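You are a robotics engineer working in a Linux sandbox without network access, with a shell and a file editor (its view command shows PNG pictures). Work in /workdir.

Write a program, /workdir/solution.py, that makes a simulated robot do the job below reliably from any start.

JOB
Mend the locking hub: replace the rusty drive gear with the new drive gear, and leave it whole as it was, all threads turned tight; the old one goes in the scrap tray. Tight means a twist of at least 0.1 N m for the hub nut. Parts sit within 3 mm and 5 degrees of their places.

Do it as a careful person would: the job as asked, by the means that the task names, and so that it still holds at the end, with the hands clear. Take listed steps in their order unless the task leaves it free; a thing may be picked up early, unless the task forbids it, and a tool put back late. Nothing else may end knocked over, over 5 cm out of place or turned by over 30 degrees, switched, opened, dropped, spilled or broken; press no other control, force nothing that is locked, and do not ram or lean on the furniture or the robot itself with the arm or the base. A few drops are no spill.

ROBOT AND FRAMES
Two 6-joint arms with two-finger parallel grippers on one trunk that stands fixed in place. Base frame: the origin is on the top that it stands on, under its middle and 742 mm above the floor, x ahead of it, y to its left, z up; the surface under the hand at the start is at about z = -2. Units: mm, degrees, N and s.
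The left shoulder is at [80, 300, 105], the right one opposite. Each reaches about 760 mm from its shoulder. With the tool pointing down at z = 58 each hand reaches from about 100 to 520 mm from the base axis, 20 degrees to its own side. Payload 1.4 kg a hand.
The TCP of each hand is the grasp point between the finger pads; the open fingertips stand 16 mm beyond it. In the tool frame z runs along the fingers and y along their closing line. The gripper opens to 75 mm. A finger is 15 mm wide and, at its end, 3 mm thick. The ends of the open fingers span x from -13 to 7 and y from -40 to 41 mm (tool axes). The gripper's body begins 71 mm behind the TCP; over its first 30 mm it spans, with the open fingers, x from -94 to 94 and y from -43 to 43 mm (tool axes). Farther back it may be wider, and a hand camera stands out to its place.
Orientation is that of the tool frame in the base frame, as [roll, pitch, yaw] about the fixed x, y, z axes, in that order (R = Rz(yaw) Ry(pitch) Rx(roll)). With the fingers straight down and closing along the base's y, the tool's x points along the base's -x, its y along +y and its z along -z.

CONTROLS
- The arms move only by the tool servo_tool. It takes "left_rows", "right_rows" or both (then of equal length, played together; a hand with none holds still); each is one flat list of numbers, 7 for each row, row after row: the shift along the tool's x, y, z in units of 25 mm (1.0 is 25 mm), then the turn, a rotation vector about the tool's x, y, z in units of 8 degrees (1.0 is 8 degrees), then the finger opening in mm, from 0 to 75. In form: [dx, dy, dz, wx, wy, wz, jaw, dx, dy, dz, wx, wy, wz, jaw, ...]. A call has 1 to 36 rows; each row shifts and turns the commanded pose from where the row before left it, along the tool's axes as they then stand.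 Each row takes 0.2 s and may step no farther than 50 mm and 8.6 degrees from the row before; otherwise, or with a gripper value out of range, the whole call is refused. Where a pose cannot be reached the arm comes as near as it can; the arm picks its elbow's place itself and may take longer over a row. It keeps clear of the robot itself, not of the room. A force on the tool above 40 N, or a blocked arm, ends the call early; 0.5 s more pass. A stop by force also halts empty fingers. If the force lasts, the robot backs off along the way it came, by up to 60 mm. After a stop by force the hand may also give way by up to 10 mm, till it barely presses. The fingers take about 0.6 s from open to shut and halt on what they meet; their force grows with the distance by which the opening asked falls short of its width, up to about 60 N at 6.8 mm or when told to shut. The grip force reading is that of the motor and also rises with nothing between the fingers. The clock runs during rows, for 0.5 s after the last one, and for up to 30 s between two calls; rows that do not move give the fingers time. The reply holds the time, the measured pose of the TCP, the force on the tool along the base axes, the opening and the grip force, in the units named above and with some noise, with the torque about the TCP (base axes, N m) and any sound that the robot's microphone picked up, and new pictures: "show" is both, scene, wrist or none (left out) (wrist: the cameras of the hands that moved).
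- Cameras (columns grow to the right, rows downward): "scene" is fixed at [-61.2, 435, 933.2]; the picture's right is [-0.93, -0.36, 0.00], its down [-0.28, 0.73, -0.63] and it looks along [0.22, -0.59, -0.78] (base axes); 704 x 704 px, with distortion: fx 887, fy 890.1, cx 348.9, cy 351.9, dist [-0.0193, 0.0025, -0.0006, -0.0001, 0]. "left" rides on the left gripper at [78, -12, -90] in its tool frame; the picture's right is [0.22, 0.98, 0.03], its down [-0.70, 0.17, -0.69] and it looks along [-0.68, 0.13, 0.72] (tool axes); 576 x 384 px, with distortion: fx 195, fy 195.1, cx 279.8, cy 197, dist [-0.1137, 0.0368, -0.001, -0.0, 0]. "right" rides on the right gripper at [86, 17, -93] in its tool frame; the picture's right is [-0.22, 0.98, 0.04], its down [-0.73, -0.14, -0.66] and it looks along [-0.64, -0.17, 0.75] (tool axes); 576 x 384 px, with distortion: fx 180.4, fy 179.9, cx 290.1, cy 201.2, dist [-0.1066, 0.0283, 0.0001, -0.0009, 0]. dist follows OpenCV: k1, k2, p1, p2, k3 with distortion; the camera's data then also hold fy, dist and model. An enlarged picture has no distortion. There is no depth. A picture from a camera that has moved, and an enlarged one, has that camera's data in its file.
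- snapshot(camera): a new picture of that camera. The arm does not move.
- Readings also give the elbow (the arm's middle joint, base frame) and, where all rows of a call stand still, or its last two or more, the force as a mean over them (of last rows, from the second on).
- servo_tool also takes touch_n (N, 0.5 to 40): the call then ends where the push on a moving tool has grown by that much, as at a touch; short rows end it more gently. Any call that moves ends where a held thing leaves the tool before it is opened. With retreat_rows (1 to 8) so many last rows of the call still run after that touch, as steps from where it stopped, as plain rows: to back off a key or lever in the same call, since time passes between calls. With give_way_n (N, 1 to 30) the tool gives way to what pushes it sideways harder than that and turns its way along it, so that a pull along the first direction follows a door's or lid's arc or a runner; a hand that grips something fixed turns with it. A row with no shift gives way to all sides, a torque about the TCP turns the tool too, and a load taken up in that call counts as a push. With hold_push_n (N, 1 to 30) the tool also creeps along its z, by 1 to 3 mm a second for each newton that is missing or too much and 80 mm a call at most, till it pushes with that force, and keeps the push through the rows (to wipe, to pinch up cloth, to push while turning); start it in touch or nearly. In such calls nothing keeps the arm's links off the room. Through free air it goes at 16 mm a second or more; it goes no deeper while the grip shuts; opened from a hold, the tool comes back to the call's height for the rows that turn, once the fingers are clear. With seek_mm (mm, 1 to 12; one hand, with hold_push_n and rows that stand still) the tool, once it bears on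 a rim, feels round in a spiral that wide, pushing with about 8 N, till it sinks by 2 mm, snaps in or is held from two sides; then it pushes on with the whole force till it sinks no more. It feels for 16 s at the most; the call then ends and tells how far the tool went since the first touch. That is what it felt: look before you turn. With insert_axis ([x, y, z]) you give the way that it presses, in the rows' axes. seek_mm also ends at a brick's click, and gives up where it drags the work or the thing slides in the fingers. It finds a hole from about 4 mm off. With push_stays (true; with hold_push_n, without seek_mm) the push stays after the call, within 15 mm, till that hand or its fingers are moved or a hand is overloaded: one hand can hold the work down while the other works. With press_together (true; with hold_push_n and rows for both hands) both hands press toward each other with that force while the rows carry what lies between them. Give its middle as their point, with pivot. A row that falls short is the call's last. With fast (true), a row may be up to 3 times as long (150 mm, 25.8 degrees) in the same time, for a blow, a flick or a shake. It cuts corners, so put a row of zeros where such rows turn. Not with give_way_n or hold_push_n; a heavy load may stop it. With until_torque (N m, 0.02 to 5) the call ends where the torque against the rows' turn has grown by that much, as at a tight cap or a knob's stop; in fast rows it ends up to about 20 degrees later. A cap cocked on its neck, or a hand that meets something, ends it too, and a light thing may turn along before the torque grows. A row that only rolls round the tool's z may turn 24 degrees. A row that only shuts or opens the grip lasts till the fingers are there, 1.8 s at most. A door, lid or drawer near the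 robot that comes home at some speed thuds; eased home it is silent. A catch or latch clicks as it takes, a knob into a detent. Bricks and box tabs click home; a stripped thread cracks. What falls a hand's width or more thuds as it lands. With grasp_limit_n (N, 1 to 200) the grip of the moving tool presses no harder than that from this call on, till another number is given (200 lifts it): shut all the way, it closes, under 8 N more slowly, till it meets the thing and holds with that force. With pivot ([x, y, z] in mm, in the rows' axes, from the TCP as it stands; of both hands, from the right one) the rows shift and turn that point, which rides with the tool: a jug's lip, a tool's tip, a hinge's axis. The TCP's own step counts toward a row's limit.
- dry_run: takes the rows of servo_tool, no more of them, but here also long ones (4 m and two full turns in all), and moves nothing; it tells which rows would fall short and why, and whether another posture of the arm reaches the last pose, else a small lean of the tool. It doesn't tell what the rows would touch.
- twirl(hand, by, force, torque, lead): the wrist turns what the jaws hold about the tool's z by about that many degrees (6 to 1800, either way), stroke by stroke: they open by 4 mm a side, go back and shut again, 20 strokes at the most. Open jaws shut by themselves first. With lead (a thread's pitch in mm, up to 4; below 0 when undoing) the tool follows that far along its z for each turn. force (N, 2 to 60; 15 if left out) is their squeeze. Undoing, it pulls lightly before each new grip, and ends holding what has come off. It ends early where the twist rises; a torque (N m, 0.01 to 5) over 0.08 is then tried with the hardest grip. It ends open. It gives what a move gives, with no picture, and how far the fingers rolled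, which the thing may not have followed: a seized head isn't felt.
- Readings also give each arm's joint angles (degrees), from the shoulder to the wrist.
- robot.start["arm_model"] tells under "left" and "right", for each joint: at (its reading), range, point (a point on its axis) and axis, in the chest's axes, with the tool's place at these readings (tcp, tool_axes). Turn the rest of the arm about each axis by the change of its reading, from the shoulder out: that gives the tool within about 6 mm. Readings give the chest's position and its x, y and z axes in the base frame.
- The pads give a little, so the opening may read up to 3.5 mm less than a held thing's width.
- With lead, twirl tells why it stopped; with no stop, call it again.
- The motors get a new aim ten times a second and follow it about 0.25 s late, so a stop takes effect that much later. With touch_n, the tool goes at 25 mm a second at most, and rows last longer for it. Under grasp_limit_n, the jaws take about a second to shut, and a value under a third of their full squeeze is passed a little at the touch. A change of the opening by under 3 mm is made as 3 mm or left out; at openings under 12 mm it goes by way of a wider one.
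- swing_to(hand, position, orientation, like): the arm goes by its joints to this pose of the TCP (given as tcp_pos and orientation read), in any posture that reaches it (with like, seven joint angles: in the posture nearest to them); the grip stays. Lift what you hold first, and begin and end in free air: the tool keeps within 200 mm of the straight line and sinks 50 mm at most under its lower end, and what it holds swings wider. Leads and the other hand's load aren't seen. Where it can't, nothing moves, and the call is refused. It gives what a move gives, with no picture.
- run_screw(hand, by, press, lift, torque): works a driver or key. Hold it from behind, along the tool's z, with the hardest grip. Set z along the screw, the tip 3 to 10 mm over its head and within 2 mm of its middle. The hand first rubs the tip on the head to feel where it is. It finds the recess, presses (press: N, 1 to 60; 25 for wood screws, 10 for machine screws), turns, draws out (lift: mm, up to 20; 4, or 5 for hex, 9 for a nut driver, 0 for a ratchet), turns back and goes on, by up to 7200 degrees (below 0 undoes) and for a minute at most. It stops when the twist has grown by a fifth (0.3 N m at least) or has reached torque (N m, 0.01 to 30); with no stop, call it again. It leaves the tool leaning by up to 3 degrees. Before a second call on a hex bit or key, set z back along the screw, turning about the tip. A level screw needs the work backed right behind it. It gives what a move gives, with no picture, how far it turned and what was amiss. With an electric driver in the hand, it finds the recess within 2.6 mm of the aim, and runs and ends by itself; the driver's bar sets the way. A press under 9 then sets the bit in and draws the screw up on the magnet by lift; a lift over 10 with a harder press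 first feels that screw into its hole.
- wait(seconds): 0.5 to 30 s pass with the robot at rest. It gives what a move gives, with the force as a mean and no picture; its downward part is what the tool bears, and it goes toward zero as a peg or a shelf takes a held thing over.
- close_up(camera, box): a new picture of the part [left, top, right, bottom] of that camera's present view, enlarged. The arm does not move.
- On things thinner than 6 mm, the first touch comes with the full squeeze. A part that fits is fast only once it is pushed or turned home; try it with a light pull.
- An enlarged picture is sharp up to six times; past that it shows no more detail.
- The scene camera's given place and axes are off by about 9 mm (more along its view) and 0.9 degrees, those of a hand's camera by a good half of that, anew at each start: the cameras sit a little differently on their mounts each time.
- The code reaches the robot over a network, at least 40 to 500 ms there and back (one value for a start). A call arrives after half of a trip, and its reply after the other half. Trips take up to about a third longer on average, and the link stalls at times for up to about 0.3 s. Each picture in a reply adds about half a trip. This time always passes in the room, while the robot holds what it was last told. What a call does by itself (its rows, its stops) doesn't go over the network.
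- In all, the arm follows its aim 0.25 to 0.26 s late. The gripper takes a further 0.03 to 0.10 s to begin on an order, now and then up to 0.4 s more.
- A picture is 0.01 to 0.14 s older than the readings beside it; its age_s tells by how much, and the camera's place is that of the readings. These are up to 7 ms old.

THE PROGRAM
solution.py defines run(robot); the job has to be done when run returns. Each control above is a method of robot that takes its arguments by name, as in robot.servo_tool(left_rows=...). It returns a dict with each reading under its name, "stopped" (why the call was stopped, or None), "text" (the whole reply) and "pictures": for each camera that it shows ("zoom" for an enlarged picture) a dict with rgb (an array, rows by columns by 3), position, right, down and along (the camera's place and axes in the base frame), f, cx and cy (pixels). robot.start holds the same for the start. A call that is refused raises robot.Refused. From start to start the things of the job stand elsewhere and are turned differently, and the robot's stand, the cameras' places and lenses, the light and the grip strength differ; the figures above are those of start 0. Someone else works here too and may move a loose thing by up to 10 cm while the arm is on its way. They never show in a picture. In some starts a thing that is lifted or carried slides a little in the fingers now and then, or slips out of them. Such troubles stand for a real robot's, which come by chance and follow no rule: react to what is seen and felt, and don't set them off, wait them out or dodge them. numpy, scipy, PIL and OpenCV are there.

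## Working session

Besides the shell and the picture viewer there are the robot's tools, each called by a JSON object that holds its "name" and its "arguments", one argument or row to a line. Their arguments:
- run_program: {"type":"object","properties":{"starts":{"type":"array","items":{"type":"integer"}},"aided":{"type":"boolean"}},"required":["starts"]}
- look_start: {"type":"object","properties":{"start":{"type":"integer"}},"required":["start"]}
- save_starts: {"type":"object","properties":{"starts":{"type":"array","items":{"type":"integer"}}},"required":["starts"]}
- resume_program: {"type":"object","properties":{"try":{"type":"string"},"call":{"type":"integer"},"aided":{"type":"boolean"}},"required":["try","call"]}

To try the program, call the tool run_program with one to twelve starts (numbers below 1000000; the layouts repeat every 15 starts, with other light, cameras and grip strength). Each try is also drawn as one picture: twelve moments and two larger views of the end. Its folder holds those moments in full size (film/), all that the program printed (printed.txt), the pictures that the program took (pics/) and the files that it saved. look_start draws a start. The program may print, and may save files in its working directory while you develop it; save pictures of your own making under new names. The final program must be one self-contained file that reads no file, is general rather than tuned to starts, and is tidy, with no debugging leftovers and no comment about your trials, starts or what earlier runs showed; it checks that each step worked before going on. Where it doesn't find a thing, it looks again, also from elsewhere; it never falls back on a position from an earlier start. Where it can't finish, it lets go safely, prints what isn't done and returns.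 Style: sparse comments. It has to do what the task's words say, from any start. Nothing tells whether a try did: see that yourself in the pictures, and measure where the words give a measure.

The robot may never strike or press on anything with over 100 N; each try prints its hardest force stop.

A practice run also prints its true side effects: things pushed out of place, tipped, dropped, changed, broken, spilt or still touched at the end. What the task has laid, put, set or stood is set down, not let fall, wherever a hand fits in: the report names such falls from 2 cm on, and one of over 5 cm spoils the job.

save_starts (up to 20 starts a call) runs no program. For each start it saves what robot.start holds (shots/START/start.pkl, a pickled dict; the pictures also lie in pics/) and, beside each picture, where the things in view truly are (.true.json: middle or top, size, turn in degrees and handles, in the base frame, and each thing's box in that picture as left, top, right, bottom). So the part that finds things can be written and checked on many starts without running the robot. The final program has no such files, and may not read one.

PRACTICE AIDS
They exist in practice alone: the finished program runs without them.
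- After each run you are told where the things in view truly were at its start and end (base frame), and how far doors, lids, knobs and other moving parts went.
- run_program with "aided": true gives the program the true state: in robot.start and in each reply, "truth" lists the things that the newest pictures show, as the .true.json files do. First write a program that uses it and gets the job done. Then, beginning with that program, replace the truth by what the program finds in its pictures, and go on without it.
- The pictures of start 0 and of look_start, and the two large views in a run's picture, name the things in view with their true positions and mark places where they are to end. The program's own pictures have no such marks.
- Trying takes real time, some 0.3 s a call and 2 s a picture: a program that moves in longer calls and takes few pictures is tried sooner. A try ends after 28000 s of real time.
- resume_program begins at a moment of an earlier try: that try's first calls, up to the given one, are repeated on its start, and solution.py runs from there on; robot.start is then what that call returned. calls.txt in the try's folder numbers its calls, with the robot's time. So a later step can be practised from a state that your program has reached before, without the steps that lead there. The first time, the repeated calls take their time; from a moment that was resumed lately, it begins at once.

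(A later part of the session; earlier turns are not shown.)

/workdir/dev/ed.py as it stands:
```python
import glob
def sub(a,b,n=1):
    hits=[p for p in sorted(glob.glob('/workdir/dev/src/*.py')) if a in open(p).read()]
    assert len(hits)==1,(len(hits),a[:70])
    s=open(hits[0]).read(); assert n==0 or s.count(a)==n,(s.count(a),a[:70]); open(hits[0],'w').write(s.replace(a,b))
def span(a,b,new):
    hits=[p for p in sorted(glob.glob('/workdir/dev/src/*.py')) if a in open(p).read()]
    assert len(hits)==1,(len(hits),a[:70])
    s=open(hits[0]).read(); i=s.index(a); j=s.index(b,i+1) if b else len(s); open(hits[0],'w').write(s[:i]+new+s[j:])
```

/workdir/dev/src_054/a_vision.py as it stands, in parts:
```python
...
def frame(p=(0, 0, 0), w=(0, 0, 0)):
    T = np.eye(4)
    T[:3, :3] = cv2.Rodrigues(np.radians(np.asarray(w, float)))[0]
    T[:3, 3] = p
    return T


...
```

```bash
cd /workdir/dev; ./lg $(ls ../runs | grep ^057) 0 99 | cut -c1-130 | head -50
```

```text
=== step 1 begins after call 69 cpu 0 rss 134
#70 se l 1 200 p=99.2,82.2,207.7 o=172.5,14.6,63.8 F=-0.1,-0.5,1.6 j=24.8 g=0.0
#71 se l 16  p=-18.3,114.4,61.9 o=-176.0,-8.2,154.6 F=0.3,-1.2,-0.3 j=24.8 g=0.0
inspect new gear left 0.63 [ 0.89  2.01  0.77  0.24  0.01 -0.24]
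#73 se l 4  p=-20.4,116.2,32.1 o=-176.3,-8.8,154.8 F=0.5,-0.9,0.1 j=24.8 g=0.0
#74 se l 2  p=-21.2,117.9,32.2 o=-176.2,-9.0,154.0 F=-0.1,-1.6,-0.1 j=24.8 g=0.1
#75 se l 2  p=-21.0,116.4,33.5 o=-176.0,-8.8,154.1 F=0.6,0.5,-1.3 j=24.8 g=0.0
inspect new gear left 0.59 [-0.11 -0.01  0.22  0.29  0.01  0.01]
#77 se l 3  p=-22.8,115.0,27.0 o=-175.3,-9.2,154.0 F=0.8,0.9,4.0 j=24.8 g=0.1
#78 se l 2  p=-23.7,115.1,26.5 o=-175.4,-9.4,154.3 F=-0.5,0.4,7.4 j=24.8 g=0.0
#79 se l 2  p=-23.5,115.1,26.1 o=-175.4,-9.4,154.2 F=1.3,2.5,9.2 j=24.7 g=0.1
#80 se l 1 200 p=-23.6,114.8,25.1 o=-175.2,-9.5,154.2 F=0.6,1.1,8.7 j=11.7 g=54.1
picked new gear 11.7 11
#81 se l 8  p=-17.8,116.0,63.2 o=-176.3,-7.7,154.4 F=0.7,-0.3,-1.3 j=11.7 g=54.7
#82 se l 2  p=-19.8,116.0,64.2 o=-176.1,-8.3,154.3 F=-1.6,1.0,-1.1 j=11.7 g=54.0
inspect new gear left 0.61 [-0.16 -2.98 -2.97 -0.12 -0.09  1.96]
#84 se l 9  p=135.1,96.0,65.8 o=-177.7,-5.9,140.2 F=-1.7,1.5,-0.7 j=11.7 g=53.7
park new gear [116.  96.] 0
inspect new gear left 0.63 [-0.08 -0.1  -0.11 -0.13  0.13 -0.05]
#87 se l 5  p=131.1,97.8,33.8 o=-177.7,-6.5,140.5 F=-0.6,0.6,-0.7 j=11.7 g=54.2
#88 se l 4  p=130.6,98.0,28.8 o=-177.7,-6.4,140.4 F=0.5,0.1,-0.1 j=11.7 g=54.0
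#89 se l 3  p=130.6,97.5,24.4 o=-177.7,-6.4,140.4 F=-0.6,0.1,-0.8 j=11.7 g=54.0
#90 se l 3  p=131.0,97.3,21.1 o=-177.6,-6.3,140.4 F=0.1,1.0,2.3 j=11.7 g=54.1
#91 se l 3  p=131.1,96.8,20.8 o=-177.6,-6.2,140.4 F=0.3,1.2,3.6 j=11.7 g=53.8
#92 se l 3  p=131.1,96.5,20.2 o=-177.5,-6.1,140.4 F=1.6,0.3,7.1 j=11.7 g=53.5
lowered -4.87
#93 se l 3  p=131.6,98.1,21.0 o=-177.6,-6.3,140.4 F=0.1,-0.1,-0.6 j=11.7 g=54.3
#94 se l 1 200 p=131.2,98.2,21.3 o=-177.8,-6.4,140.4 F=0.0,0.1,-0.4 j=23.6 g=0.0
#95 se l 6  p=129.8,99.1,65.0 o=-178.0,-6.9,140.4 F=0.9,0.1,-0.6 j=23.6 g=0.1
inspect new gear left 0.66 [ 0.56  0.53  0.64  0.25 -0.24 -0.5 ]
=== step 2 begins after call 96 cpu 7 rss 191
```

```bash
cd /workdir/dev; python3 -c "
from ed import *
sub('grasp @ frame((0, self.radius - kind.wall / 2, -7))','grasp @ frame((3.5, self.radius - kind.wall / 2, -7))')"; cp -r src src_058; ./rel
```

```text
/workdir/solution.py 1997 lines; longest 120 []
```

{"name": "run_program", "arguments": {
  "starts": [6010,6011,6012,6013,6014,6015,6016,6021,6023,6019]
}}

```text
start 6010: the program ran to its end; ended at 1678 s after 1020 calls; force stops 0; side effects: none; picture: runs/058_start6010/film.png
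truly, at the start (base frame, mm): new drive gear middle [232.0, -7.0, 5.0], turned 75.0 degrees; hub cap middle [101.0, 89.0, 85.0], turned 79.0 degrees; hub nut middle [73.0, 95.0, 109.0], turned -130.0 degrees; hub nut middle [122.0, 52.0, 107.0], turned 79.0 degrees; hub nut middle [135.0, 116.0, 110.0], turned 21.0 degrees; scrap top [247.0, 348.0, -2.0], turned 79.0 degrees; scrap tray middle [247.0, 348.0, 9.0], turned 79.0 degrees
truly, at the end (base frame, mm): hub cap middle [102.0, 89.0, 85.0], turned 79.0 degrees; hub nut middle [73.0, 95.0, 107.0], turned 164.0 degrees; hub nut middle [122.0, 52.0, 107.0], turned 39.0 degrees; hub nut middle [135.0, 116.0, 107.0], turned 97.0 degrees; rusty drive gear middle [257.0, 351.0, 9.0], turned -165.0 degrees; scrap top [247.0, 348.0, -2.0], turned 79.0 degrees; scrap tray middle [247.0, 348.0, 9.0], turned 79.0 degrees; leaflet middle [-154.0, 171.0, 120.0], turned 89.0 degrees
Nut 1 is tight at 0.30 N m.
Nut 2 is tight at 0.32 N m.
Nut 3 is tight at 0.34 N m.
The hub is mended and the rusty gear is in the scrap tray.

start 6011: the program ran to its end; ended at 1603 s after 959 calls; force stops 0; side effects: none; picture: runs/058_start6011/film.png
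truly, at the start (base frame, mm): new drive gear middle [234.0, 269.0, 4.0], turned -85.0 degrees; hub cap middle [199.0, 136.0, 77.0], turned -99.0 degrees; hub nut middle [226.0, 132.0, 98.0], turned -142.0 degrees; hub nut middle [179.0, 170.0, 97.0], turned -99.0 degrees; hub nut middle [170.0, 111.0, 99.0], turned 58.0 degrees; scrap top [135.0, -133.0, -2.0], turned -110.0 degrees; washer rest middle [322.0, 268.0, 6.0], turned -73.0 degrees; wheel studs box middle [484.0, -395.0, 18.0], turned -66.0 degrees; leaflet middle [469.0, 136.0, 128.0], turned -101.0 degrees; headlamp bulb box middle [667.0, -396.0, 51.0], turned 118.0 degrees; scrap tray middle [135.0, -133.0, 9.0], turned -110.0 degrees; brake cleaner can middle [692.0, 583.0, 100.0], turned -131.0 degrees; brake cleaner can cap middle [692.0, 583.0, 200.0], turned -131.0 degrees
truly, at the end (base frame, mm): hub cap middle [199.0, 137.0, 77.0], turned -99.0 degrees; hub nut middle [226.0, 132.0, 97.0], turned -88.0 degrees; hub nut middle [179.0, 170.0, 97.0], turned -142.0 degrees; hub nut middle [170.0, 111.0, 97.0], turned -160.0 degrees; rusty drive gear middle [118.0, -116.0, 8.0], turned 177.0 degrees; scrap top [135.0, -133.0, -2.0], turned -110.0 degrees; washer rest middle [322.0, 268.0, 6.0], turned -73.0 degrees; wheel studs box middle [484.0, -395.0, 18.0], turned -66.0 degrees; scrap tray middle [135.0, -133.0, 9.0], turned -110.0 degrees; leaflet middle [469.0, 136.0, 128.0], turned -101.0 degrees
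Nut 1 is tight at 0.32 N m.
Nut 2 is tight at 0.30 N m.
Nut 3 is tight at 0.34 N m.
The hub is mended and the rusty gear is in the scrap tray.

start 6012: the program ran to its end; ended at 1845 s after 1029 calls; force stops 0; side effects: none; picture: runs/058_start6012/film.png
truly, at the start (base frame, mm): new drive gear middle [144.0, -31.0, 7.0], turned -80.0 degrees; hub cap middle [176.0, -166.0, 81.0], turned -92.0 degrees; hub nut middle [204.0, -166.0, 103.0], turned 63.0 degrees; hub nut middle [152.0, -134.0, 103.0], turned 150.0 degrees; hub nut middle [150.0, -195.0, 102.0], turned -92.0 degrees; scrap top [82.0, -515.0, 1.0], turned -102.0 degrees; brake cleaner can middle [533.0, 327.0, 102.0], turned -132.0 degrees; leaflet middle [457.0, -288.0, 135.0], turned -83.0 degrees; brake cleaner can cap middle [533.0, 327.0, 202.0], turned -132.0 degrees; washer rest middle [295.0, 60.0, 9.0], turned 99.0 degrees; scrap tray middle [82.0, -515.0, 11.0], turned -102.0 degrees; oxygen sensor box middle [774.0, 320.0, 29.0], turned 84.0 degrees
truly, at the end (base frame, mm): new drive gear middle [169.0, -165.0, 63.0], turned -121.0 degrees; hub cap middle [176.0, -165.0, 81.0], turned -92.0 degrees; hub nut middle [204.0, -166.0, 102.0], turned -37.0 degrees; hub nut middle [152.0, -134.0, 102.0], turned 50.0 degrees; hub nut middle [150.0, -195.0, 102.0], turned -42.0 degrees; rusty drive gear middle [72.0, -516.0, 11.0], turned -147.0 degrees; scrap top [82.0, -515.0, 1.0], turned -102.0 degrees; leaflet middle [457.0, -288.0, 135.0], turned -83.0 degrees; scrap tray middle [82.0, -515.0, 11.0], turned -102.0 degrees; brake cleaner can cap middle [533.0, 327.0, 202.0], turned -132.0 degrees; brake cleaner can middle [533.0, 327.0, 102.0],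 turned -132.0 degrees; washer rest middle [295.0, 60.0, 9.0], turned 99.0 degrees
Nut 1 is tight at 0.32 N m.
Nut 2 is tight at 0.30 N m.
Nut 3 is tight at 0.30 N m.
The hub is mended and the rusty gear is in the scrap tray.

start 6013: the program ran to its end; ended at 1672 s after 1005 calls; force stops 0; side effects: none; picture: runs/058_start6013/film.png
truly, at the start (base frame, mm): new drive gear middle [137.0, 112.0, 10.0], turned -106.0 degrees; hub cap middle [191.0, -122.0, 84.0], turned -86.0 degrees; hub nut middle [218.0, -120.0, 106.0], turned -108.0 degrees; hub nut middle [164.0, -93.0, 106.0], turned -47.0 degrees; hub nut middle [168.0, -154.0, 104.0], turned -86.0 degrees; scrap top [239.0, -365.0, 4.0], turned -73.0 degrees; leaflet middle [491.0, -197.0, 125.0], turned -77.0 degrees; scrap tray middle [239.0, -365.0, 14.0], turned -73.0 degrees; brake cleaner can middle [495.0, 495.0, 104.0], turned -132.0 degrees; brake cleaner can cap middle [495.0, 495.0, 203.0], turned -132.0 degrees; washer rest middle [290.0, 43.0, 12.0], turned 90.0 degrees; wheel studs box middle [585.0, -587.0, 25.0], turned -53.0 degrees; oxygen sensor box middle [739.0, 476.0, 30.0], turned 32.0 degrees
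truly, at the end (base frame, mm): new drive gear middle [183.0, -122.0, 66.0], turned -116.0 degrees; hub cap middle [191.0, -121.0, 84.0], turned -86.0 degrees; hub nut middle [218.0, -120.0, 104.0], turned -84.0 degrees; hub nut middle [164.0, -93.0, 104.0], turned -1.0 degrees; hub nut middle [168.0, -154.0, 104.0], turned -128.0 degrees; rusty drive gear middle [261.0, -362.0, 14.0], turned -77.0 degrees; scrap top [239.0, -365.0, 4.0], turned -73.0 degrees; scrap tray middle [239.0, -365.0, 14.0], turned -73.0 degrees; leaflet middle [491.0, -197.0, 125.0], turned -77.0 degrees; washer rest middle [290.0, 43.0, 12.0], turned 90.0 degrees; wheel studs box middle [585.0, -587.0, 25.0], turned -53.0 degrees
Nut 1 is tight at 0.33 N m.
Nut 2 is tight at 0.30 N m.
Nut 3 is tight at 0.32 N m.
The hub is mended and the rusty gear is in the scrap tray.

start 6014: the program ran to its end; ended at 1630 s after 900 calls; force stops 0; side effects: none; picture: runs/058_start6014/film.png
truly, at the start (base frame, mm): new drive gear middle [157.0, 144.0, 4.0], turned -131.0 degrees; hub cap middle [163.0, -86.0, 82.0], turned -104.0 degrees; hub nut middle [190.0, -93.0, 104.0], turned -159.0 degrees; hub nut middle [145.0, -49.0, 105.0], turned 10.0 degrees; hub nut middle [129.0, -110.0, 105.0], turned 101.0 degrees; scrap top [129.0, -507.0, -2.0], turned -83.0 degrees; scrap tray middle [129.0, -507.0, 8.0], turned -83.0 degrees; washer rest middle [351.0, 109.0, 6.0], turned 106.0 degrees; wheel studs box middle [370.0, -658.0, 17.0], turned -68.0 degrees; brake cleaner can middle [669.0, 315.0, 87.0], turned -140.0 degrees; brake cleaner can cap middle [669.0, 315.0, 176.0], turned -140.0 degrees; leaflet middle [417.0, -189.0, 131.0], turned -108.0 degrees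; headlamp bulb box middle [630.0, -635.0, 46.0], turned 53.0 degrees
truly, at the end (base frame, mm): new drive gear middle [155.0, -84.0, 63.0], turned -74.0 degrees; hub cap middle [163.0, -86.0, 82.0], turned -105.0 degrees; hub nut middle [190.0, -93.0, 103.0], turned -123.0 degrees; hub nut middle [145.0, -49.0, 103.0], turned 138.0 degrees; hub nut middle [129.0, -110.0, 103.0], turned -101.0 degrees; rusty drive gear middle [143.0, -503.0, 8.0], turned 111.0 degrees; scrap top [129.0, -507.0, -2.0], turned -83.0 degrees; scrap tray middle [129.0, -507.0, 8.0], turned -83.0 degrees; leaflet middle [417.0, -189.0, 131.0], turned -108.0 degrees; washer rest middle [351.0, 109.0, 6.0], turned 106.0 degrees; wheel studs box middle [370.0, -658.0, 17.0], turned -68.0 degrees; brake cleaner can cap middle [669.0, 315.0, 176.0], turned -140.0 degrees; brake cleaner can middle [669.0, 315.0, 87.0], turned -140.0 degrees
Nut 1 is tight at 0.30 N m.
Nut 2 is tight at 0.30 N m.
Nut 3 is tight at 0.30 N m.
The hub is mended and the rusty gear is in the scrap tray.

start 6015: the program ran to its end; ended at 1830 s after 1075 calls; force stops 0; side effects: none; picture: runs/058_start6015/film.png
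truly, at the start (base frame, mm): new drive gear middle [131.0, -8.0, 8.0], turned -134.0 degrees; hub cap middle [184.0, -167.0, 83.0], turned -95.0 degrees; hub nut middle [211.0, -169.0, 106.0], turned -41.0 degrees; hub nut middle [161.0, -134.0, 105.0], turned -137.0 degrees; hub nut middle [156.0, -195.0, 105.0], turned -49.0 degrees; scrap top [239.0, -418.0, 2.0], turned -100.0 degrees; brake cleaner can middle [576.0, 336.0, 91.0], turned -70.0 degrees; leaflet middle [492.0, -107.0, 128.0], turned -90.0 degrees; scrap tray middle [239.0, -418.0, 13.0], turned -100.0 degrees; washer rest middle [306.0, -22.0, 10.0], turned -119.0 degrees; oxygen sensor box middle [787.0, 283.0, 27.0], turned 107.0 degrees
truly, at the end (base frame, mm): new drive gear middle [176.0, -166.0, 64.0], turned 115.0 degrees; hub cap middle [184.0, -166.0, 83.0], turned -95.0 degrees; hub nut middle [211.0, -169.0, 104.0], turned -3.0 degrees; hub nut middle [161.0, -134.0, 104.0], turned -37.0 degrees; hub nut middle [156.0, -195.0, 104.0], turned 169.0 degrees; rusty drive gear middle [254.0, -434.0, 12.0], turned -94.0 degrees; scrap top [239.0, -418.0, 2.0], turned -100.0 degrees; scrap tray middle [239.0, -418.0, 13.0], turned -100.0 degrees; brake cleaner can cap middle [576.0, 336.0, 179.0], turned -70.0 degrees; brake cleaner can middle [576.0, 336.0, 91.0], turned -70.0 degrees; leaflet middle [492.0, -107.0, 128.0], turned -90.0 degrees; washer rest middle [306.0, -22.0, 10.0], turned -119.0 degrees
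Nut 1 is tight at 0.32 N m.
Nut 2 is tight at 0.31 N m.
Nut 3 is tight at 0.32 N m.
The hub is mended and the rusty gear is in the scrap tray.

start 6016: the program ran to its end; ended at 6570 s after 1235 calls; force stops 0; side effects: lh cap on the floor; picture: runs/058_start6016/film.png
truly, at the start (base frame, mm): new drive gear middle [203.0, -135.0, 6.0], turned 111.0 degrees; hub cap middle [134.0, 50.0, 86.0], turned 82.0 degrees; hub nut middle [105.0, 54.0, 109.0], turned 142.0 degrees; hub nut middle [156.0, 14.0, 107.0], turned 82.0 degrees; hub nut middle [165.0, 78.0, 108.0], turned -47.0 degrees; scrap top [250.0, 434.0, -1.0], turned 105.0 degrees; scrap tray middle [250.0, 434.0, 9.0], turned 105.0 degrees; washer rest middle [9.0, -175.0, 8.0], turned 32.0 degrees
truly, at the end (base frame, mm): bronze washer middle [142.0, 48.0, 53.0], turned 82.0 degrees; new drive gear middle [203.0, -135.0, 6.0], turned 111.0 degrees; return spring middle [141.0, 48.0, 85.0], turned 82.0 degrees; hub nut middle [231.0, 190.0, 1.0], turned -60.0 degrees; hub nut middle [253.0, 273.0, 1.0], turned 93.0 degrees; hub nut middle [286.0, 215.0, 1.0], turned -109.0 degrees; rusty drive gear middle [142.0, 48.0, 66.0], turned 112.0 degrees; scrap top [250.0, 434.0, -1.0], turned 105.0 degrees; scrap tray middle [250.0, 434.0, 9.0], turned 105.0 degrees; washer rest middle [9.0, -175.0, 8.0], turned 32.0 degrees
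Stopped: the cap wasn't found. Not done: taking the cap off; taking the spring out; putting the rusty gear in the scrap tray; fitting the new gear; putting the spring back; putting the cap back; tightening nut 1; tightening nut 2; tightening nut 3; taking the hands clear

start 6021: the program ran to its end; ended at 2428 s after 1493 calls; force stops 0; side effects: none; picture: runs/058_start6021/film.png
truly, at the start (base frame, mm): new drive gear middle [263.0, -11.0, 9.0], turned 129.0 degrees; hub cap middle [96.0, 95.0, 87.0], turned 82.0 degrees; hub nut middle [68.0, 100.0, 110.0], turned -45.0 degrees; hub nut middle [118.0, 60.0, 108.0], turned 82.0 degrees; hub nut middle [127.0, 123.0, 108.0], turned 82.0 degrees; scrap top [227.0, 474.0, 3.0], turned 138.0 degrees; scrap tray middle [227.0, 474.0, 13.0], turned 138.0 degrees
truly, at the end (base frame, mm): hub cap middle [96.0, 95.0, 87.0], turned 81.0 degrees; hub nut middle [68.0, 100.0, 108.0], turned 33.0 degrees; hub nut middle [118.0, 60.0, 108.0], turned 96.0 degrees; hub nut middle [127.0, 123.0, 108.0], turned 21.0 degrees; rusty drive gear middle [206.0, 466.0, 13.0], turned -130.0 degrees; scrap top [227.0, 474.0, 3.0], turned 138.0 degrees; scrap tray middle [227.0, 474.0, 13.0], turned 138.0 degrees; washer rest middle [-55.0, -113.0, 11.0], turned 67.0 degrees
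Nut 1 is tight at 0.32 N m.
Nut 2 is tight at 0.30 N m.
Nut 3 is tight at 0.32 N m.
The hub is mended and the rusty gear is in the scrap tray.

start 6023: the program ran to its end; ended at 1773 s after 1091 calls; force stops 0; side effects: none; picture: runs/058_start6023/film.png
truly, at the start (base frame, mm): new drive gear middle [-17.0, 118.0, 1.0], turned -81.0 degrees; hub cap middle [192.0, -42.0, 74.0], turned -78.0 degrees; hub nut middle [218.0, -36.0, 96.0], turned -144.0 degrees; hub nut middle [161.0, -18.0, 96.0], turned -6.0 degrees; hub nut middle [173.0, -76.0, 97.0], turned -97.0 degrees; washer rest middle [275.0, 204.0, 3.0], turned 148.0 degrees; brake cleaner can middle [476.0, 548.0, 93.0], turned -84.0 degrees; scrap tray middle [194.0, -428.0, 5.0], turned -91.0 degrees; brake cleaner can cap middle [476.0, 548.0, 189.0], turned -84.0 degrees; leaflet middle [490.0, 26.0, 124.0], turned -92.0 degrees; wheel studs box middle [676.0, -455.0, 18.0], turned -55.0 degrees
truly, at the end (base frame, mm): new drive gear middle [184.0, -43.0, 56.0], turned -48.0 degrees; hub cap middle [192.0, -41.0, 74.0], turned -78.0 degrees; hub nut middle [218.0, -36.0, 95.0], turned -178.0 degrees; hub nut middle [161.0, -18.0, 95.0], turned 15.0 degrees; hub nut middle [173.0, -76.0, 95.0], turned -52.0 degrees; rusty drive gear middle [222.0, -429.0, 5.0], turned -102.0 degrees; scrap top [194.0, -428.0, -5.0], turned -91.0 degrees; scrap tray middle [194.0, -428.0, 5.0], turned -91.0 degrees; washer rest middle [275.0, 204.0, 3.0], turned 148.0 degrees; brake cleaner can middle [476.0, 548.0, 93.0], turned -84.0 degrees; leaflet middle [490.0, 26.0, 124.0], turned -92.0 degrees
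Nut 1 is tight at 0.30 N m.
Nut 2 is tight at 0.30 N m.
Nut 3 is tight at 0.33 N m.
The hub is mended and the rusty gear is in the scrap tray.

start 6019: the program ran to its end; ended at 1957 s after 1003 calls; force stops 0; side effects: none; picture: runs/058_start6019/film.png
truly, at the start (base frame, mm): new drive gear middle [145.0, 40.0, 7.0], turned -103.0 degrees; hub cap middle [153.0, -127.0, 92.0], turned -95.0 degrees; hub nut middle [184.0, -130.0, 118.0], turned -153.0 degrees; hub nut middle [128.0, -90.0, 116.0], turned 78.0 degrees; hub nut middle [121.0, -159.0, 115.0], turned -95.0 degrees; scrap top [117.0, -516.0, 0.0], turned -86.0 degrees; leaflet middle [435.0, -210.0, 136.0], turned -93.0 degrees; brake cleaner can middle [557.0, 425.0, 96.0], turned -106.0 degrees; brake cleaner can cap middle [557.0, 425.0, 189.0], turned -106.0 degrees; scrap tray middle [117.0, -516.0, 10.0], turned -86.0 degrees; washer rest middle [273.0, 19.0, 10.0], turned -118.0 degrees; wheel studs box middle [429.0, -666.0, 21.0], turned -86.0 degrees; oxygen sensor box middle [791.0, 308.0, 25.0], turned 13.0 degrees
truly, at the end (base frame, mm): new drive gear middle [144.0, -126.0, 71.0], turned -65.0 degrees; hub cap middle [153.0, -127.0, 92.0], turned -96.0 degrees; hub nut middle [184.0, -130.0, 115.0], turned 6.0 degrees; hub nut middle [128.0, -90.0, 115.0], turned -31.0 degrees; hub nut middle [121.0, -159.0, 115.0], turned -62.0 degrees; rusty drive gear middle [136.0, -513.0, 11.0], turned 108.0 degrees; scrap top [117.0, -516.0, 0.0], turned -86.0 degrees; scrap tray middle [117.0, -516.0, 10.0], turned -86.0 degrees; leaflet middle [435.0, -210.0, 136.0], turned -93.0 degrees; brake cleaner can cap middle [557.0, 425.0, 189.0], turned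 -106.0 degrees; brake cleaner can middle [557.0, 425.0, 96.0], turned -106.0 degrees; wheel studs box middle [429.0, -666.0, 21.0], turned -86.0 degrees; washer rest middle [273.0, 19.0, 10.0], turned -118.0 degrees
Nut 1 is tight at 0.31 N m.
Nut 2 is tight at 0.30 N m.
Nut 3 is tight at 0.30 N m.
The hub is mended and the rusty gear is in the scrap tray.
```

```bash
cd /workdir/dev; cat v1.py; python3 v1.py 058; cat cl; cat sh.py; head -3 ../runs/058_start6016/calls.txt | cut -c1-200
```

```text
import glob,json,cv2,sys,numpy as np,os
rows=[]
for d in sorted(glob.glob(f'../runs/{sys.argv[1]}_*')):
    P=sorted(glob.glob(d+'/pics/*.png'),key=lambda p:int(os.path.basename(p).split('_')[0]))
    N=[int(os.path.basename(p).split('_')[0]) for p in P]
    print(d[-4:],' '.join(f"{n}{os.path.basename(p).split('_')[1][0]}" for n,p in zip(N,P) if 'zoom' not in p and n>40))
    tops=[P[i+1] for i in range(1,len(P)-2) if N[i+1]==N[i]+1 and N[i+2]==N[i]+2 and N[i-1]<N[i]-1 and all('zoom' in p for p in P[i:i+3]) and N[i]>75]
    print(len(tops))
    def im(p):
        a=cv2.imread(p); k=190/max(a.shape[:2]); a=cv2.resize(a,None,fx=k,fy=k,interpolation=cv2.INTER_AREA); o=np.zeros((140,190,3),np.uint8); o[:min(140,a.shape[0]),:a.shape[1]]=a[:140]
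        cv2.putText(o,d[-4:]+' '+os.path.basename(p).split('_')[0],(3,13),0,.42,(0,255,255),1); return o
    rows.append(np.vstack([im(tops[i]) for i in (5,-27,-24,-20,-16,-11,-6,-1)]+[im(P[-1])]))
cv2.imwrite('t.png',np.hstack(rows))
6010 85l 185l 307l 383l 406l 409l 411l 436l 462l
33
6011 86l 168l 265l 342l 369l 371l 397l 430l 533l
34
6012 87r 168r 262r 388r 416r 443r 445r 473r
33
6013 87l 171r 258r 353r 377r 404r 406r 437r
34
6014 87l 166r 233r 302r 327r 352r 386r 400r
34
6015 86r 175r 287r 407r 433r 458r 486r
33
6016 87r 227l 366l 381l 393l 409l 419l 530l 558l 562l 567l 576l 582s 589s 596l 602l 609l 616l 622l 628l 637r 643r 648r 654r 662r 669r 675l 677l 686l 692s 700s 707l 713l 719l 726l 732l 739l 747r 752r 756r 762r 767r 774r 781l 783l 789l 794s 802s 809l 814l 820l 826l 831l 838l 846r 849r 855r 861r 869r 877r 883l 885l 892l 898s 905s 912l 917l 923l 930l 935l 941l 948r 953r 958r 964r 970r 978r 983r 990r 996r 1000s 1007s 1014l 1019l 1024l 1030l 1035l 1042l 1050r 1056r 1061r 1068r 1076r 1083r 1092r 1097r 1102r 1110r 1114s 1121s 1128l 1133l 1138l 1145l 1154l 1159l 1166r 1171r 1176r 1182r 1191r 1198r 1207r 1212r 1217r 1223r 1227s 1235s 1242l 1247l 1253l 1260l 1267l 1274l 1283r 1288r 1293r 1299r 1304r 1311r
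12
#!/bin/bash
awk -v a=$2 -v b=$3 '$1>=a && $1<=b {c=substr($4,2,1); if(c=="e")printf " %s:%.0f",$1,$2; else printf "%s", c}' /workdir/runs/$1/calls.txt | fold -w 220; echo
import sys,glob,cv2,os,numpy as np
# sh.py run cols width call0 call1   (calls range)
def pics(run):
    P=sorted([p for p in glob.glob(f'/workdir/runs/{run}/pics/*.png') if not os.path.basename(p).startswith('000_')],key=lambda p:int(os.path.basename(p).split('_')[0]))
    C=[int(l.split()[0]) for l in open(f'/workdir/runs/{run}/calls.txt') if l.split()[3] in('snapshot','close_up')]
    assert len(P)==len(C),(len(P),len(C))
    return dict(zip(C,P))
if __name__=='__main__':
    run,cols,W=sys.argv[1],int(sys.argv[2]),int(sys.argv[3]); ims=[]
    for n,p in pics(run).items():
        if int(sys.argv[4])<=n<=int(sys.argv[5]):
            a=cv2.imread(p); k=min(W/a.shape[1],W*.75/a.shape[0]); a=cv2.resize(a,None,fx=k,fy=k,interpolation=cv2.INTER_AREA); o=np.zeros((int(W*.75)+1,W,3),np.uint8); o[:a.shape[0],:a.shape[1]]=a
            cv2.putText(o,f'{n} '+os.path.basename(p)[:-4],(3,13),0,.45,(0,255,255),1); ims.append(o)
    while len(ims)%cols: ims.append(ims[0]*0)
    cv2.imwrite('t.png',np.vstack([np.hstack(ims[i:i+cols]) for i in range(0,len(ims),cols)]))
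1 2.1 s servo_tool
2 4.2 s servo_tool
3 6.3 s servo_toolTraceback (most recent call last):
  File "/workdir/dev/v1.py", line 12, in <module>
    rows.append(np.vstack([im(tops[i]) for i in (5,-27,-24,-20,-16,-11,-6,-1)]+[im(P[-1])]))
                              ~~~~^^^
IndexError: list index out of range
```

View /workdir/dev/t.png

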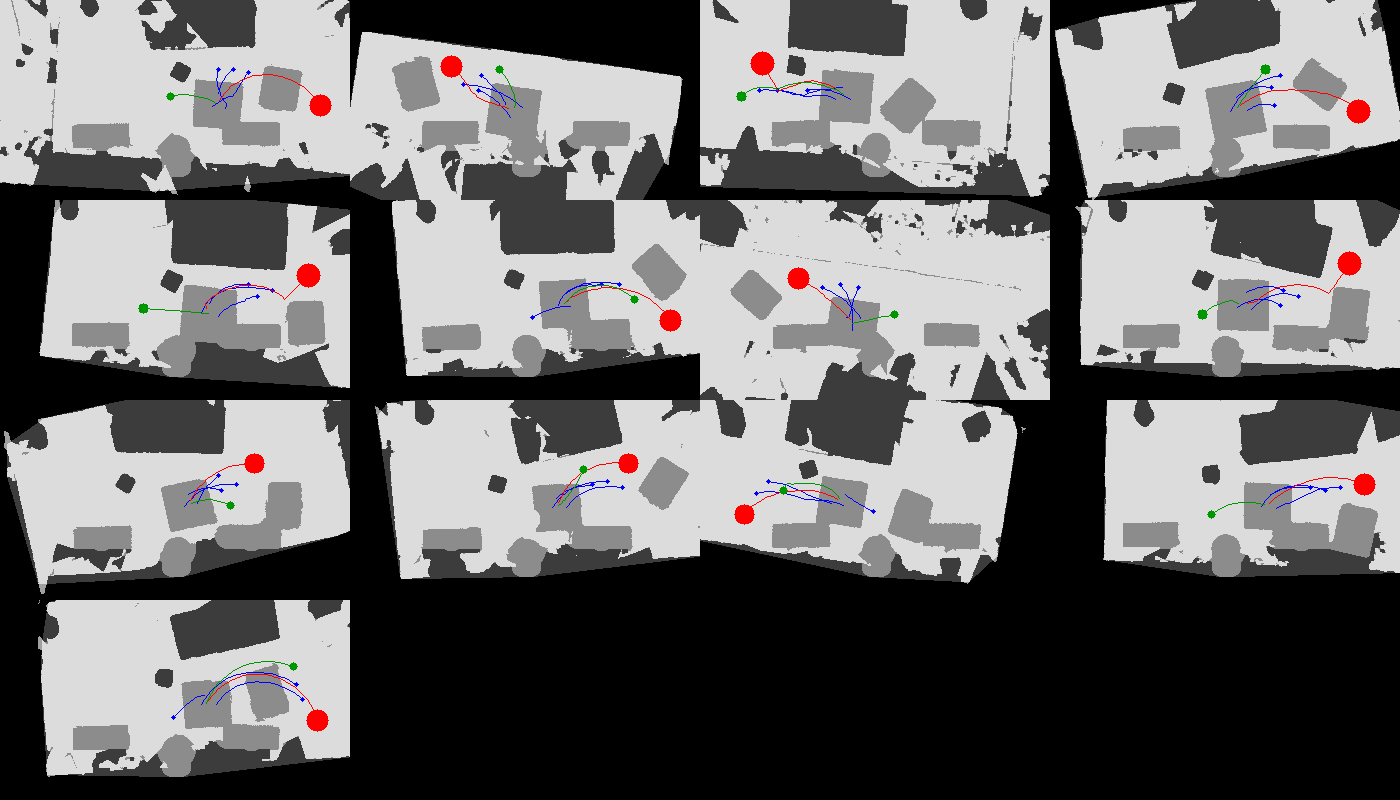

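```bash
cd /workdir/dev; sed -i 's/    print(len(tops))/    if len(tops)<28: continue/' v1.py; python3 v1.py 058 | grep -E '^(6019|6021|6023)'; cp t.png t1.png; ./cl 058_start6016 300 620
```

```text
6019 87r 164r 263r 392r 420r 447r 474r
6021 87l 320l 443l 568l 593l 595l 621l 648l 772l 785l 794l 1353l 1374l 1377l 1380l 1397l 1405l 1418l 1427l
6023 85l 105l 213r 326r 422r 449r 475r 507r 533r
l 301:587 302:588 303:589 304:590 305:596 306:598 307:599 308:600 309:605l 311:606 312:608 313:609 314:615 315:616 316:618l 318:624 319:625 320:627nl 323:635l 325:637 326:638 327:639l 329:641 330:642 331:643 332:644 333:
646l 335:653nl 338:656 339:657 340:658 341:660 342:661 343:662 344:663 345:665 346:667nl 349:673l 351:675 352:676 353:678l 355:679 356:680 357:681 358:683 359:685l 361:695nl 364:698 365:699 366:700 367:702 368:703 369:70
4 370:705 371:707nl 374:712 375:716lll 379:719l 381:720 382:722 383:723 384:728 385:729 386:733l 388:734 389:736 390:738 391:743 392:744 393:748l 395:749 396:750 397:752 398:756 399:758 400:762l 402:763 403:764 404:766 4
05:770 406:771 407:775l 409:777 410:778 411:780 412:785 413:786 414:790l 416:791 417:793 418:794 419:795 420:800 421:801 422:806l 424:807 425:809 426:810 427:816 428:818 429:819 430:820 431:825l 433:827 434:828 435:829 4
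36:835 437:837 438:838 439:839 440:844l 442:845 443:846 444:848 445:854 446:856 447:857 448:858 449:863l 451:864 452:865 453:866 454:872 455:874 456:875 457:876 458:881l 460:883 461:884 462:885 463:886 464:892 465:894 46
6:895 467:896 468:901l 470:903 471:904 472:905 473:911 474:913 475:914l 477:921nl 480:924 481:925 482:926 483:928 484:929 485:930 486:932 487:932 488:934l 490:938lll 494:941 495:942 496:944l 498:945 499:946 500:947 501:9
51 502:952 503:953l 505:956nl 508:963nlll 513:987nlllll 520:1030 521:1035nlllllnlllll 534:1112nlllll 541:1171nlll 546:1212nllll 552:1260nlllll 559:1320nlll 564:1367nllll 570:1418nlllll 577:1472 578:1478nlll 583:1525nlll 
588:1575nlll 593:1625nllllll 601:1688nllll 607:1740nlll 612:1782 613:1786n 615:1791nllll
```

View /workdir/dev/t1.png

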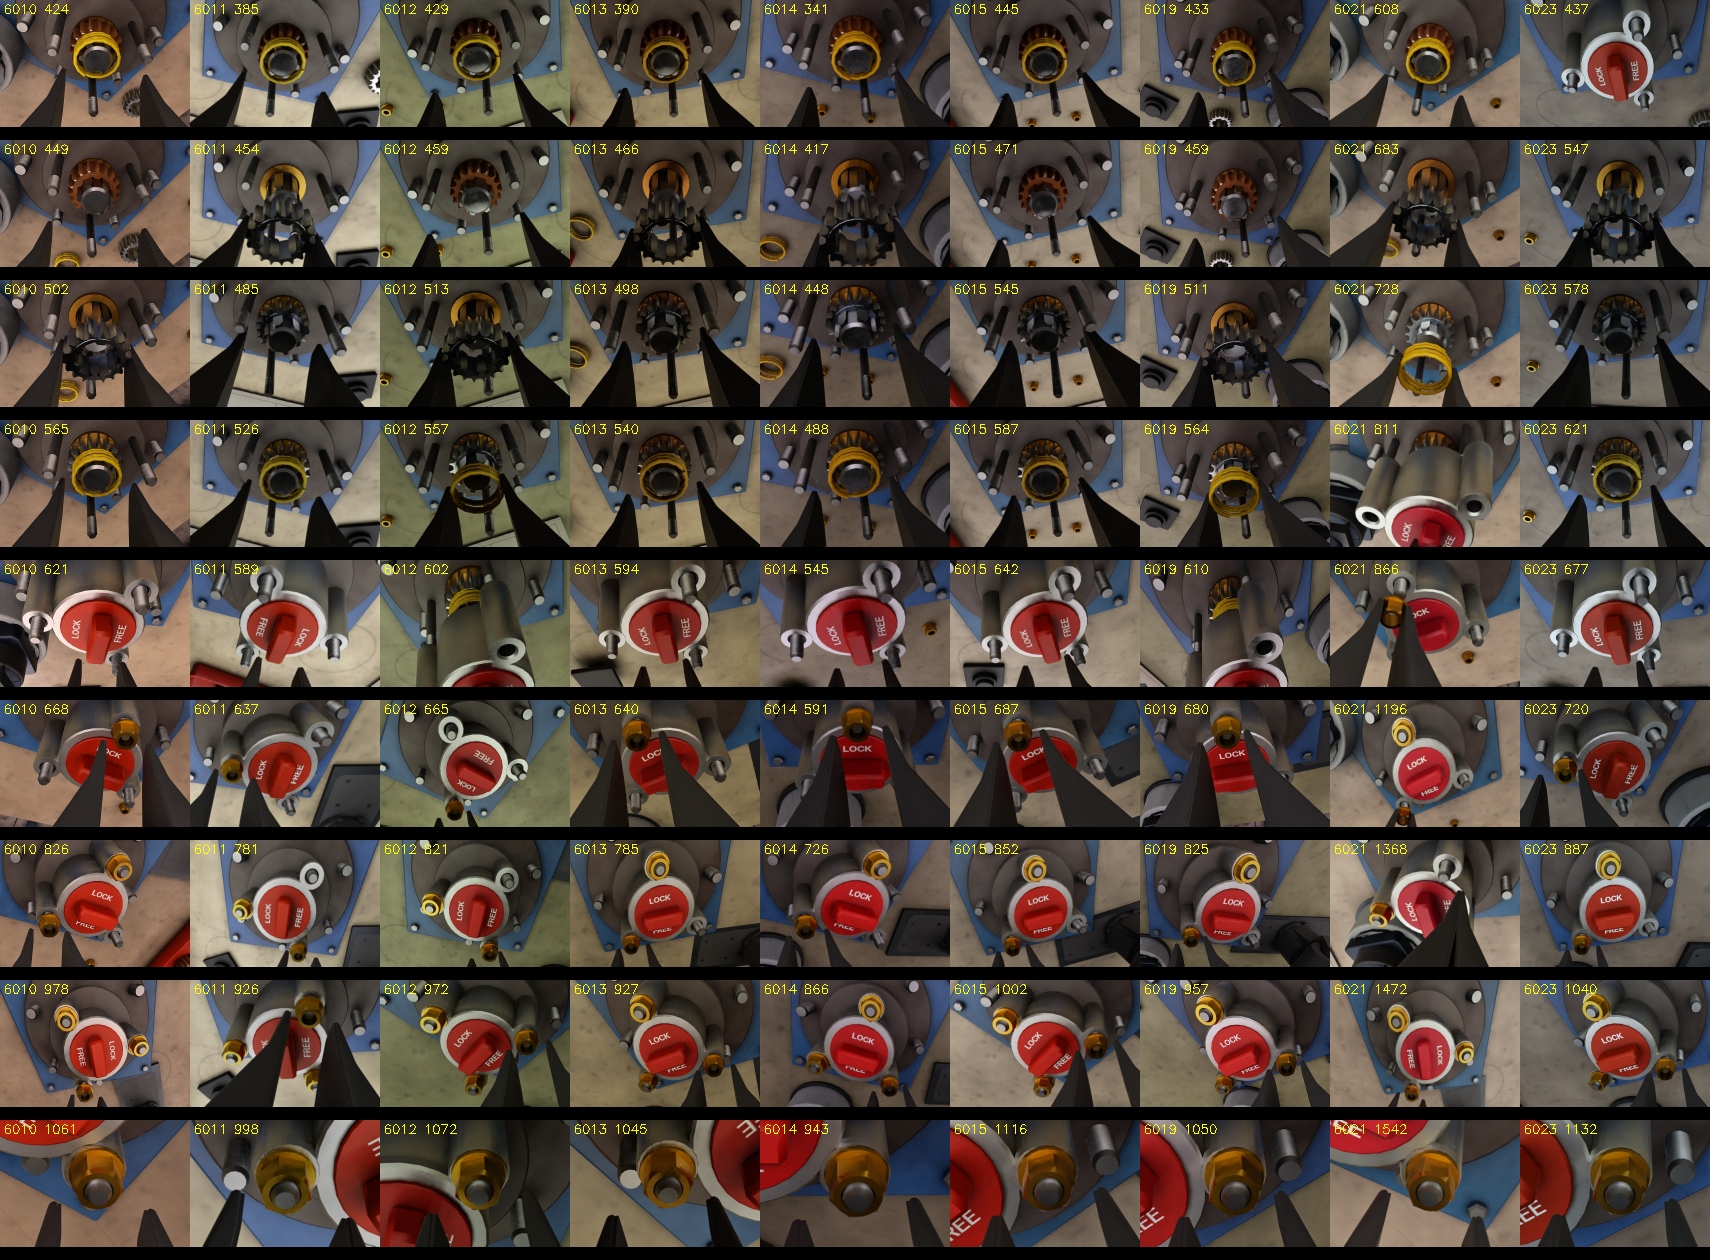

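```bash
cd /workdir/dev; sed -n 498,513p ../runs/058_start6016/calls.txt; python3 sh.py 058_start6016 5 330 492 523
```

```text
498 945.2 s servo_tool
499 946.3 s servo_tool
500 947.4 s servo_tool
501 950.6 s servo_tool
502 951.8 s servo_tool
503 952.8 s servo_tool
504 953.0 s close_up
505 956.0 s servo_tool
506 956.1 s snapshot
507 956.7 s close_up
508 962.6 s servo_tool
509 962.8 s snapshot
510 969.8 s close_up
511 973.9 s close_up
512 978.3 s close_up
513 986.6 s servo_tool
```

View /workdir/dev/t.png

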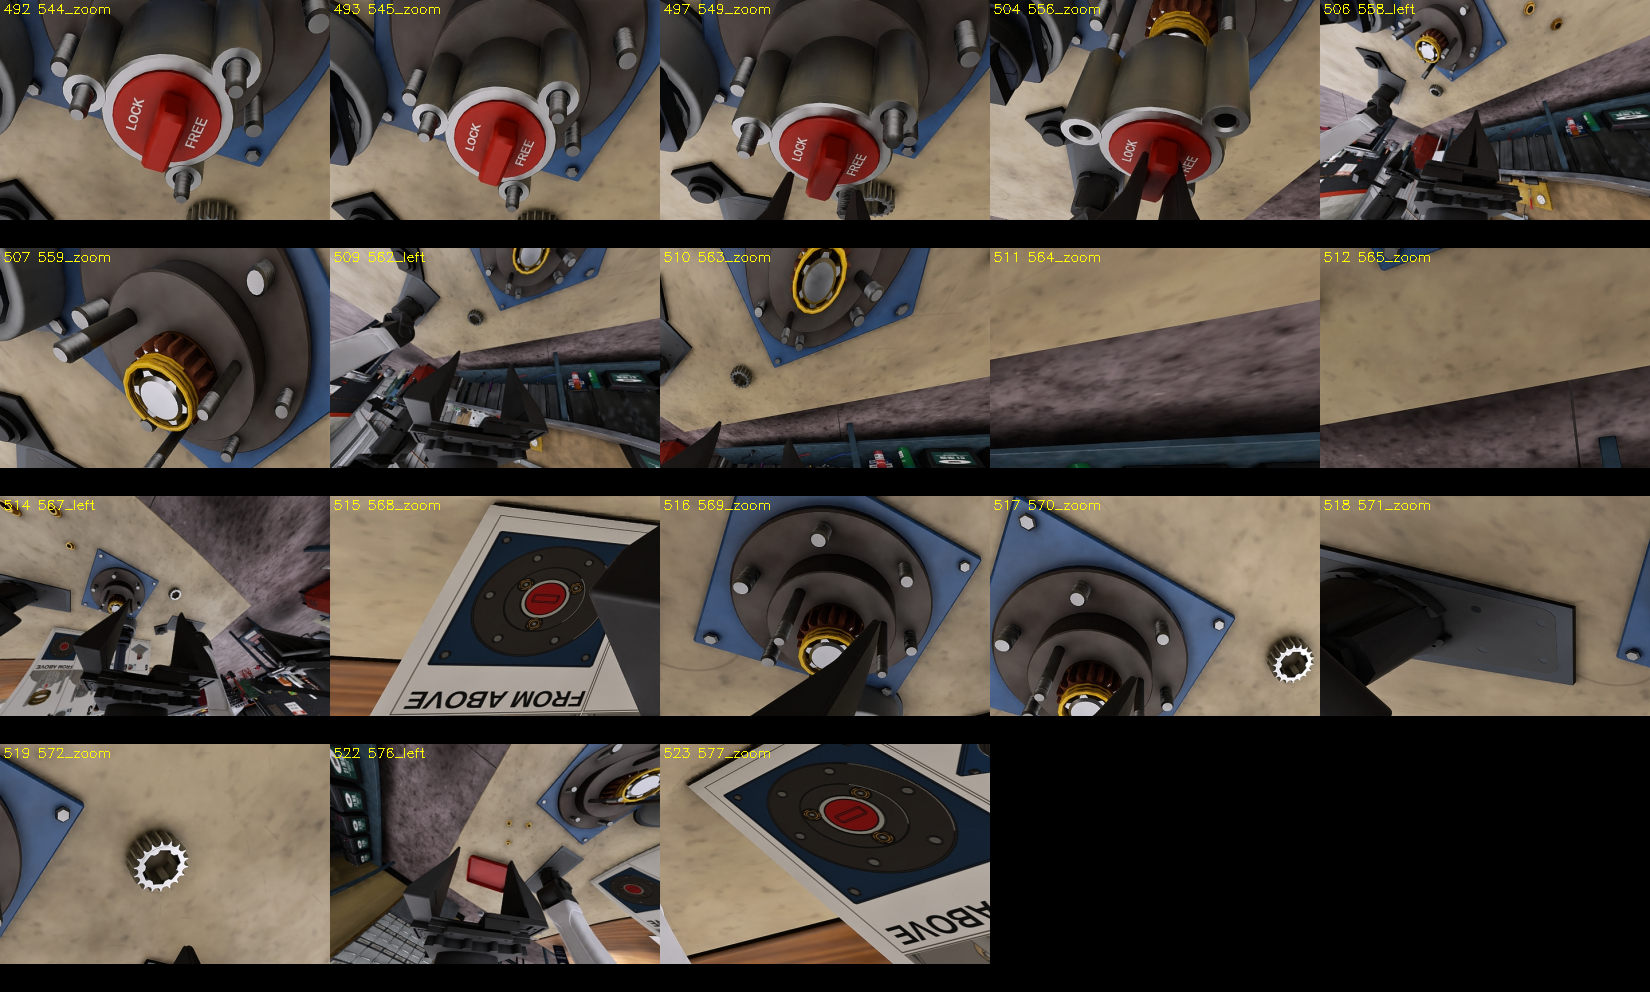

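```bash
cd /workdir/dev; cp ../solution.py release_058.py; cat > ../solution.py <<'E'
def run(robot):
    print(robot.start["text"][:900])
E
./cl 058_start6021 690 1493 | sed -E 's/:[0-9]+//g' | tr -d '\n' | sed -E 's/( [0-9]+)( [0-9]+)+/\2/g' | fold -w 230
```

```text
 695lll 702l 706l 712l 714nl 717l 719l 725l 727nl 736nl 739l 742l 748l 751lll 757:1260lll 763lll 788lll 793l 797l 803l 805lll 811lll 816lll 828lll 833lll 837l 844l 851l 857:1372 858l 865l 872l 881l 885:1411 889l 896l 904l 911l 913
:1452 918l 925l 932l 939l 941:1496 946l 953l 960l 967l 969:1538 974l 981l 989l 996579l 1003l 1010l 1019l 1026l 1033l 1040l 1047l 1055l 1062l 1069l 1077l 1084l 1091l 1119l 1123l 1127l 1129lll 1135lll 1141lll 1153lll 1158lll 1162l 1
170l 1177l 1184l 1191l 1198l 1206l 1213l 1221l 1229l 1238l 1246l 1255l 1273l 1277l 1285nl 1288l 1292l 1296l 1298lllllllnl 1308nl 1311nl 1315l 1319l 1325l 1328nl 1336nl 1339l 1343l 1347l 1349nl 1358nl 1361l 1365l 1369l 1372lll 1378
lll 1384lll 1396lll 1401lll 1405l 1412l 1419l 1426l 1433l 1440314l 1447l 1455l 1463l 1471l 1493
```

{"name": "resume_program", "arguments": {
  "try": "058_start6016",
  "call": 505,
  "aided": true
}}

```text
start 6016: the program ran to its end; ended at 956 s after 0 calls; force stops 0; side effects: lh cap on the floor; picture: runs/059_start6016/film.png
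truly, at the start (base frame, mm): new drive gear middle [203.0, -135.0, 6.0], turned 111.0 degrees; hub cap middle [134.0, 50.0, 86.0], turned 82.0 degrees; hub nut middle [105.0, 54.0, 109.0], turned 142.0 degrees; hub nut middle [156.0, 14.0, 107.0], turned 82.0 degrees; hub nut middle [165.0, 78.0, 108.0], turned -47.0 degrees; scrap top [250.0, 434.0, -1.0], turned 105.0 degrees; scrap tray middle [250.0, 434.0, 9.0], turned 105.0 degrees; washer rest middle [9.0, -175.0, 8.0], turned 32.0 degrees
truly, at the end (base frame, mm): bronze washer middle [142.0, 48.0, 53.0], turned 82.0 degrees; new drive gear middle [203.0, -135.0, 6.0], turned 111.0 degrees; return spring middle [141.0, 48.0, 85.0], turned 82.0 degrees; hub cap middle [563.0, 27.0, -429.0], turned 69.0 degrees; hub nut middle [231.0, 190.0, 1.0], turned -60.0 degrees; hub nut middle [253.0, 273.0, 1.0], turned 93.0 degrees; hub nut middle [286.0, 215.0, 1.0], turned -109.0 degrees; rusty drive gear middle [142.0, 48.0, 66.0], turned 112.0 degrees; scrap top [250.0, 434.0, -1.0], turned 105.0 degrees; washer rest middle [9.0, -175.0, 8.0], turned 32.0 degrees; scrap tray middle [250.0, 434.0, 9.0], turned 105.0 degrees; leaflet middle [-168.0, 43.0, 123.0], turned 88.0 degrees
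time_s: 956.0
left_tcp_pos: [239.4, 86.8, 180.6]
left_orientation: [-175.8, 17.5, 121.4]
left_contact_force: [1.0, -1.3, 1.9]
left_torque: [0.01, 0.08, -0.02]
left_opening: 0.0
left_grasp_force: 41.7
left_joint angles: [47.2, -3.1, 0.0, 94.5, 72.3, 82.5, -11.0]
left_elbow: [64.1, 295.9, 369.1]
right_tcp_pos: [234.4, -386.0, 201.2]
right_orientation: [-179.1, 11.2, 154.5]
right_contact_force: [0.1, 0.1, 0.2]
right_torque: [0.03, 0.0, -0.01]
right_opening: 74.8
right_grasp_force: 0.0
right_joint angles: [-25.5, -14.6, 0.0, 98.7, 84.8, 90.9, 0.0]
right_elbow: [17.9, -280.1, 361.0]
left joints allow a turn about the tool's z of: [110.0, -140.0]
chest position: [0.1, -0.1, 105.1]
chest axes: [[1.0, 0.0, 0.0], [0.0, 1.0, 0.0], [0.0, 0.0, 1.0]]
stopped in row 6 (left hand): the held thing left the tool; the commanded pose is now the measured one
```

```bash
cd /workdir/dev; ./rel; cmp ../solution.py release_058.py && echo same
```

```text
/workdir/solution.py 1997 lines; longest 120 []
same
```

```bash
cd /workdir/dev; python3 sh.py 058_start6021 8 210 1272 1340; cp t.png t1.png; python3 sh.py 058_start6021 8 210 700 752; cp t.png t2.png; ./cl 058_start6011 465 530 | sed -E 's/:[0-9]+//g'; python3 sh.py 058_start6011 8 210 482 515; python3 -c "
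import cv2,numpy as np
cv2.imwrite('t.png',np.vstack([cv2.imread(f) for f in ('t1.png','t2.png','t.png')]))"
```

```text
ll 467 468 469 470 471 472 473 474 475 476 477lll 481 482 483lnlll 489l 491 492 493l 495 496 497 498 499 500l 502lll 506
 507 508lll 512 513 514lll 518 519 520 521 522 523 524 525 526 527 528 529 530
```

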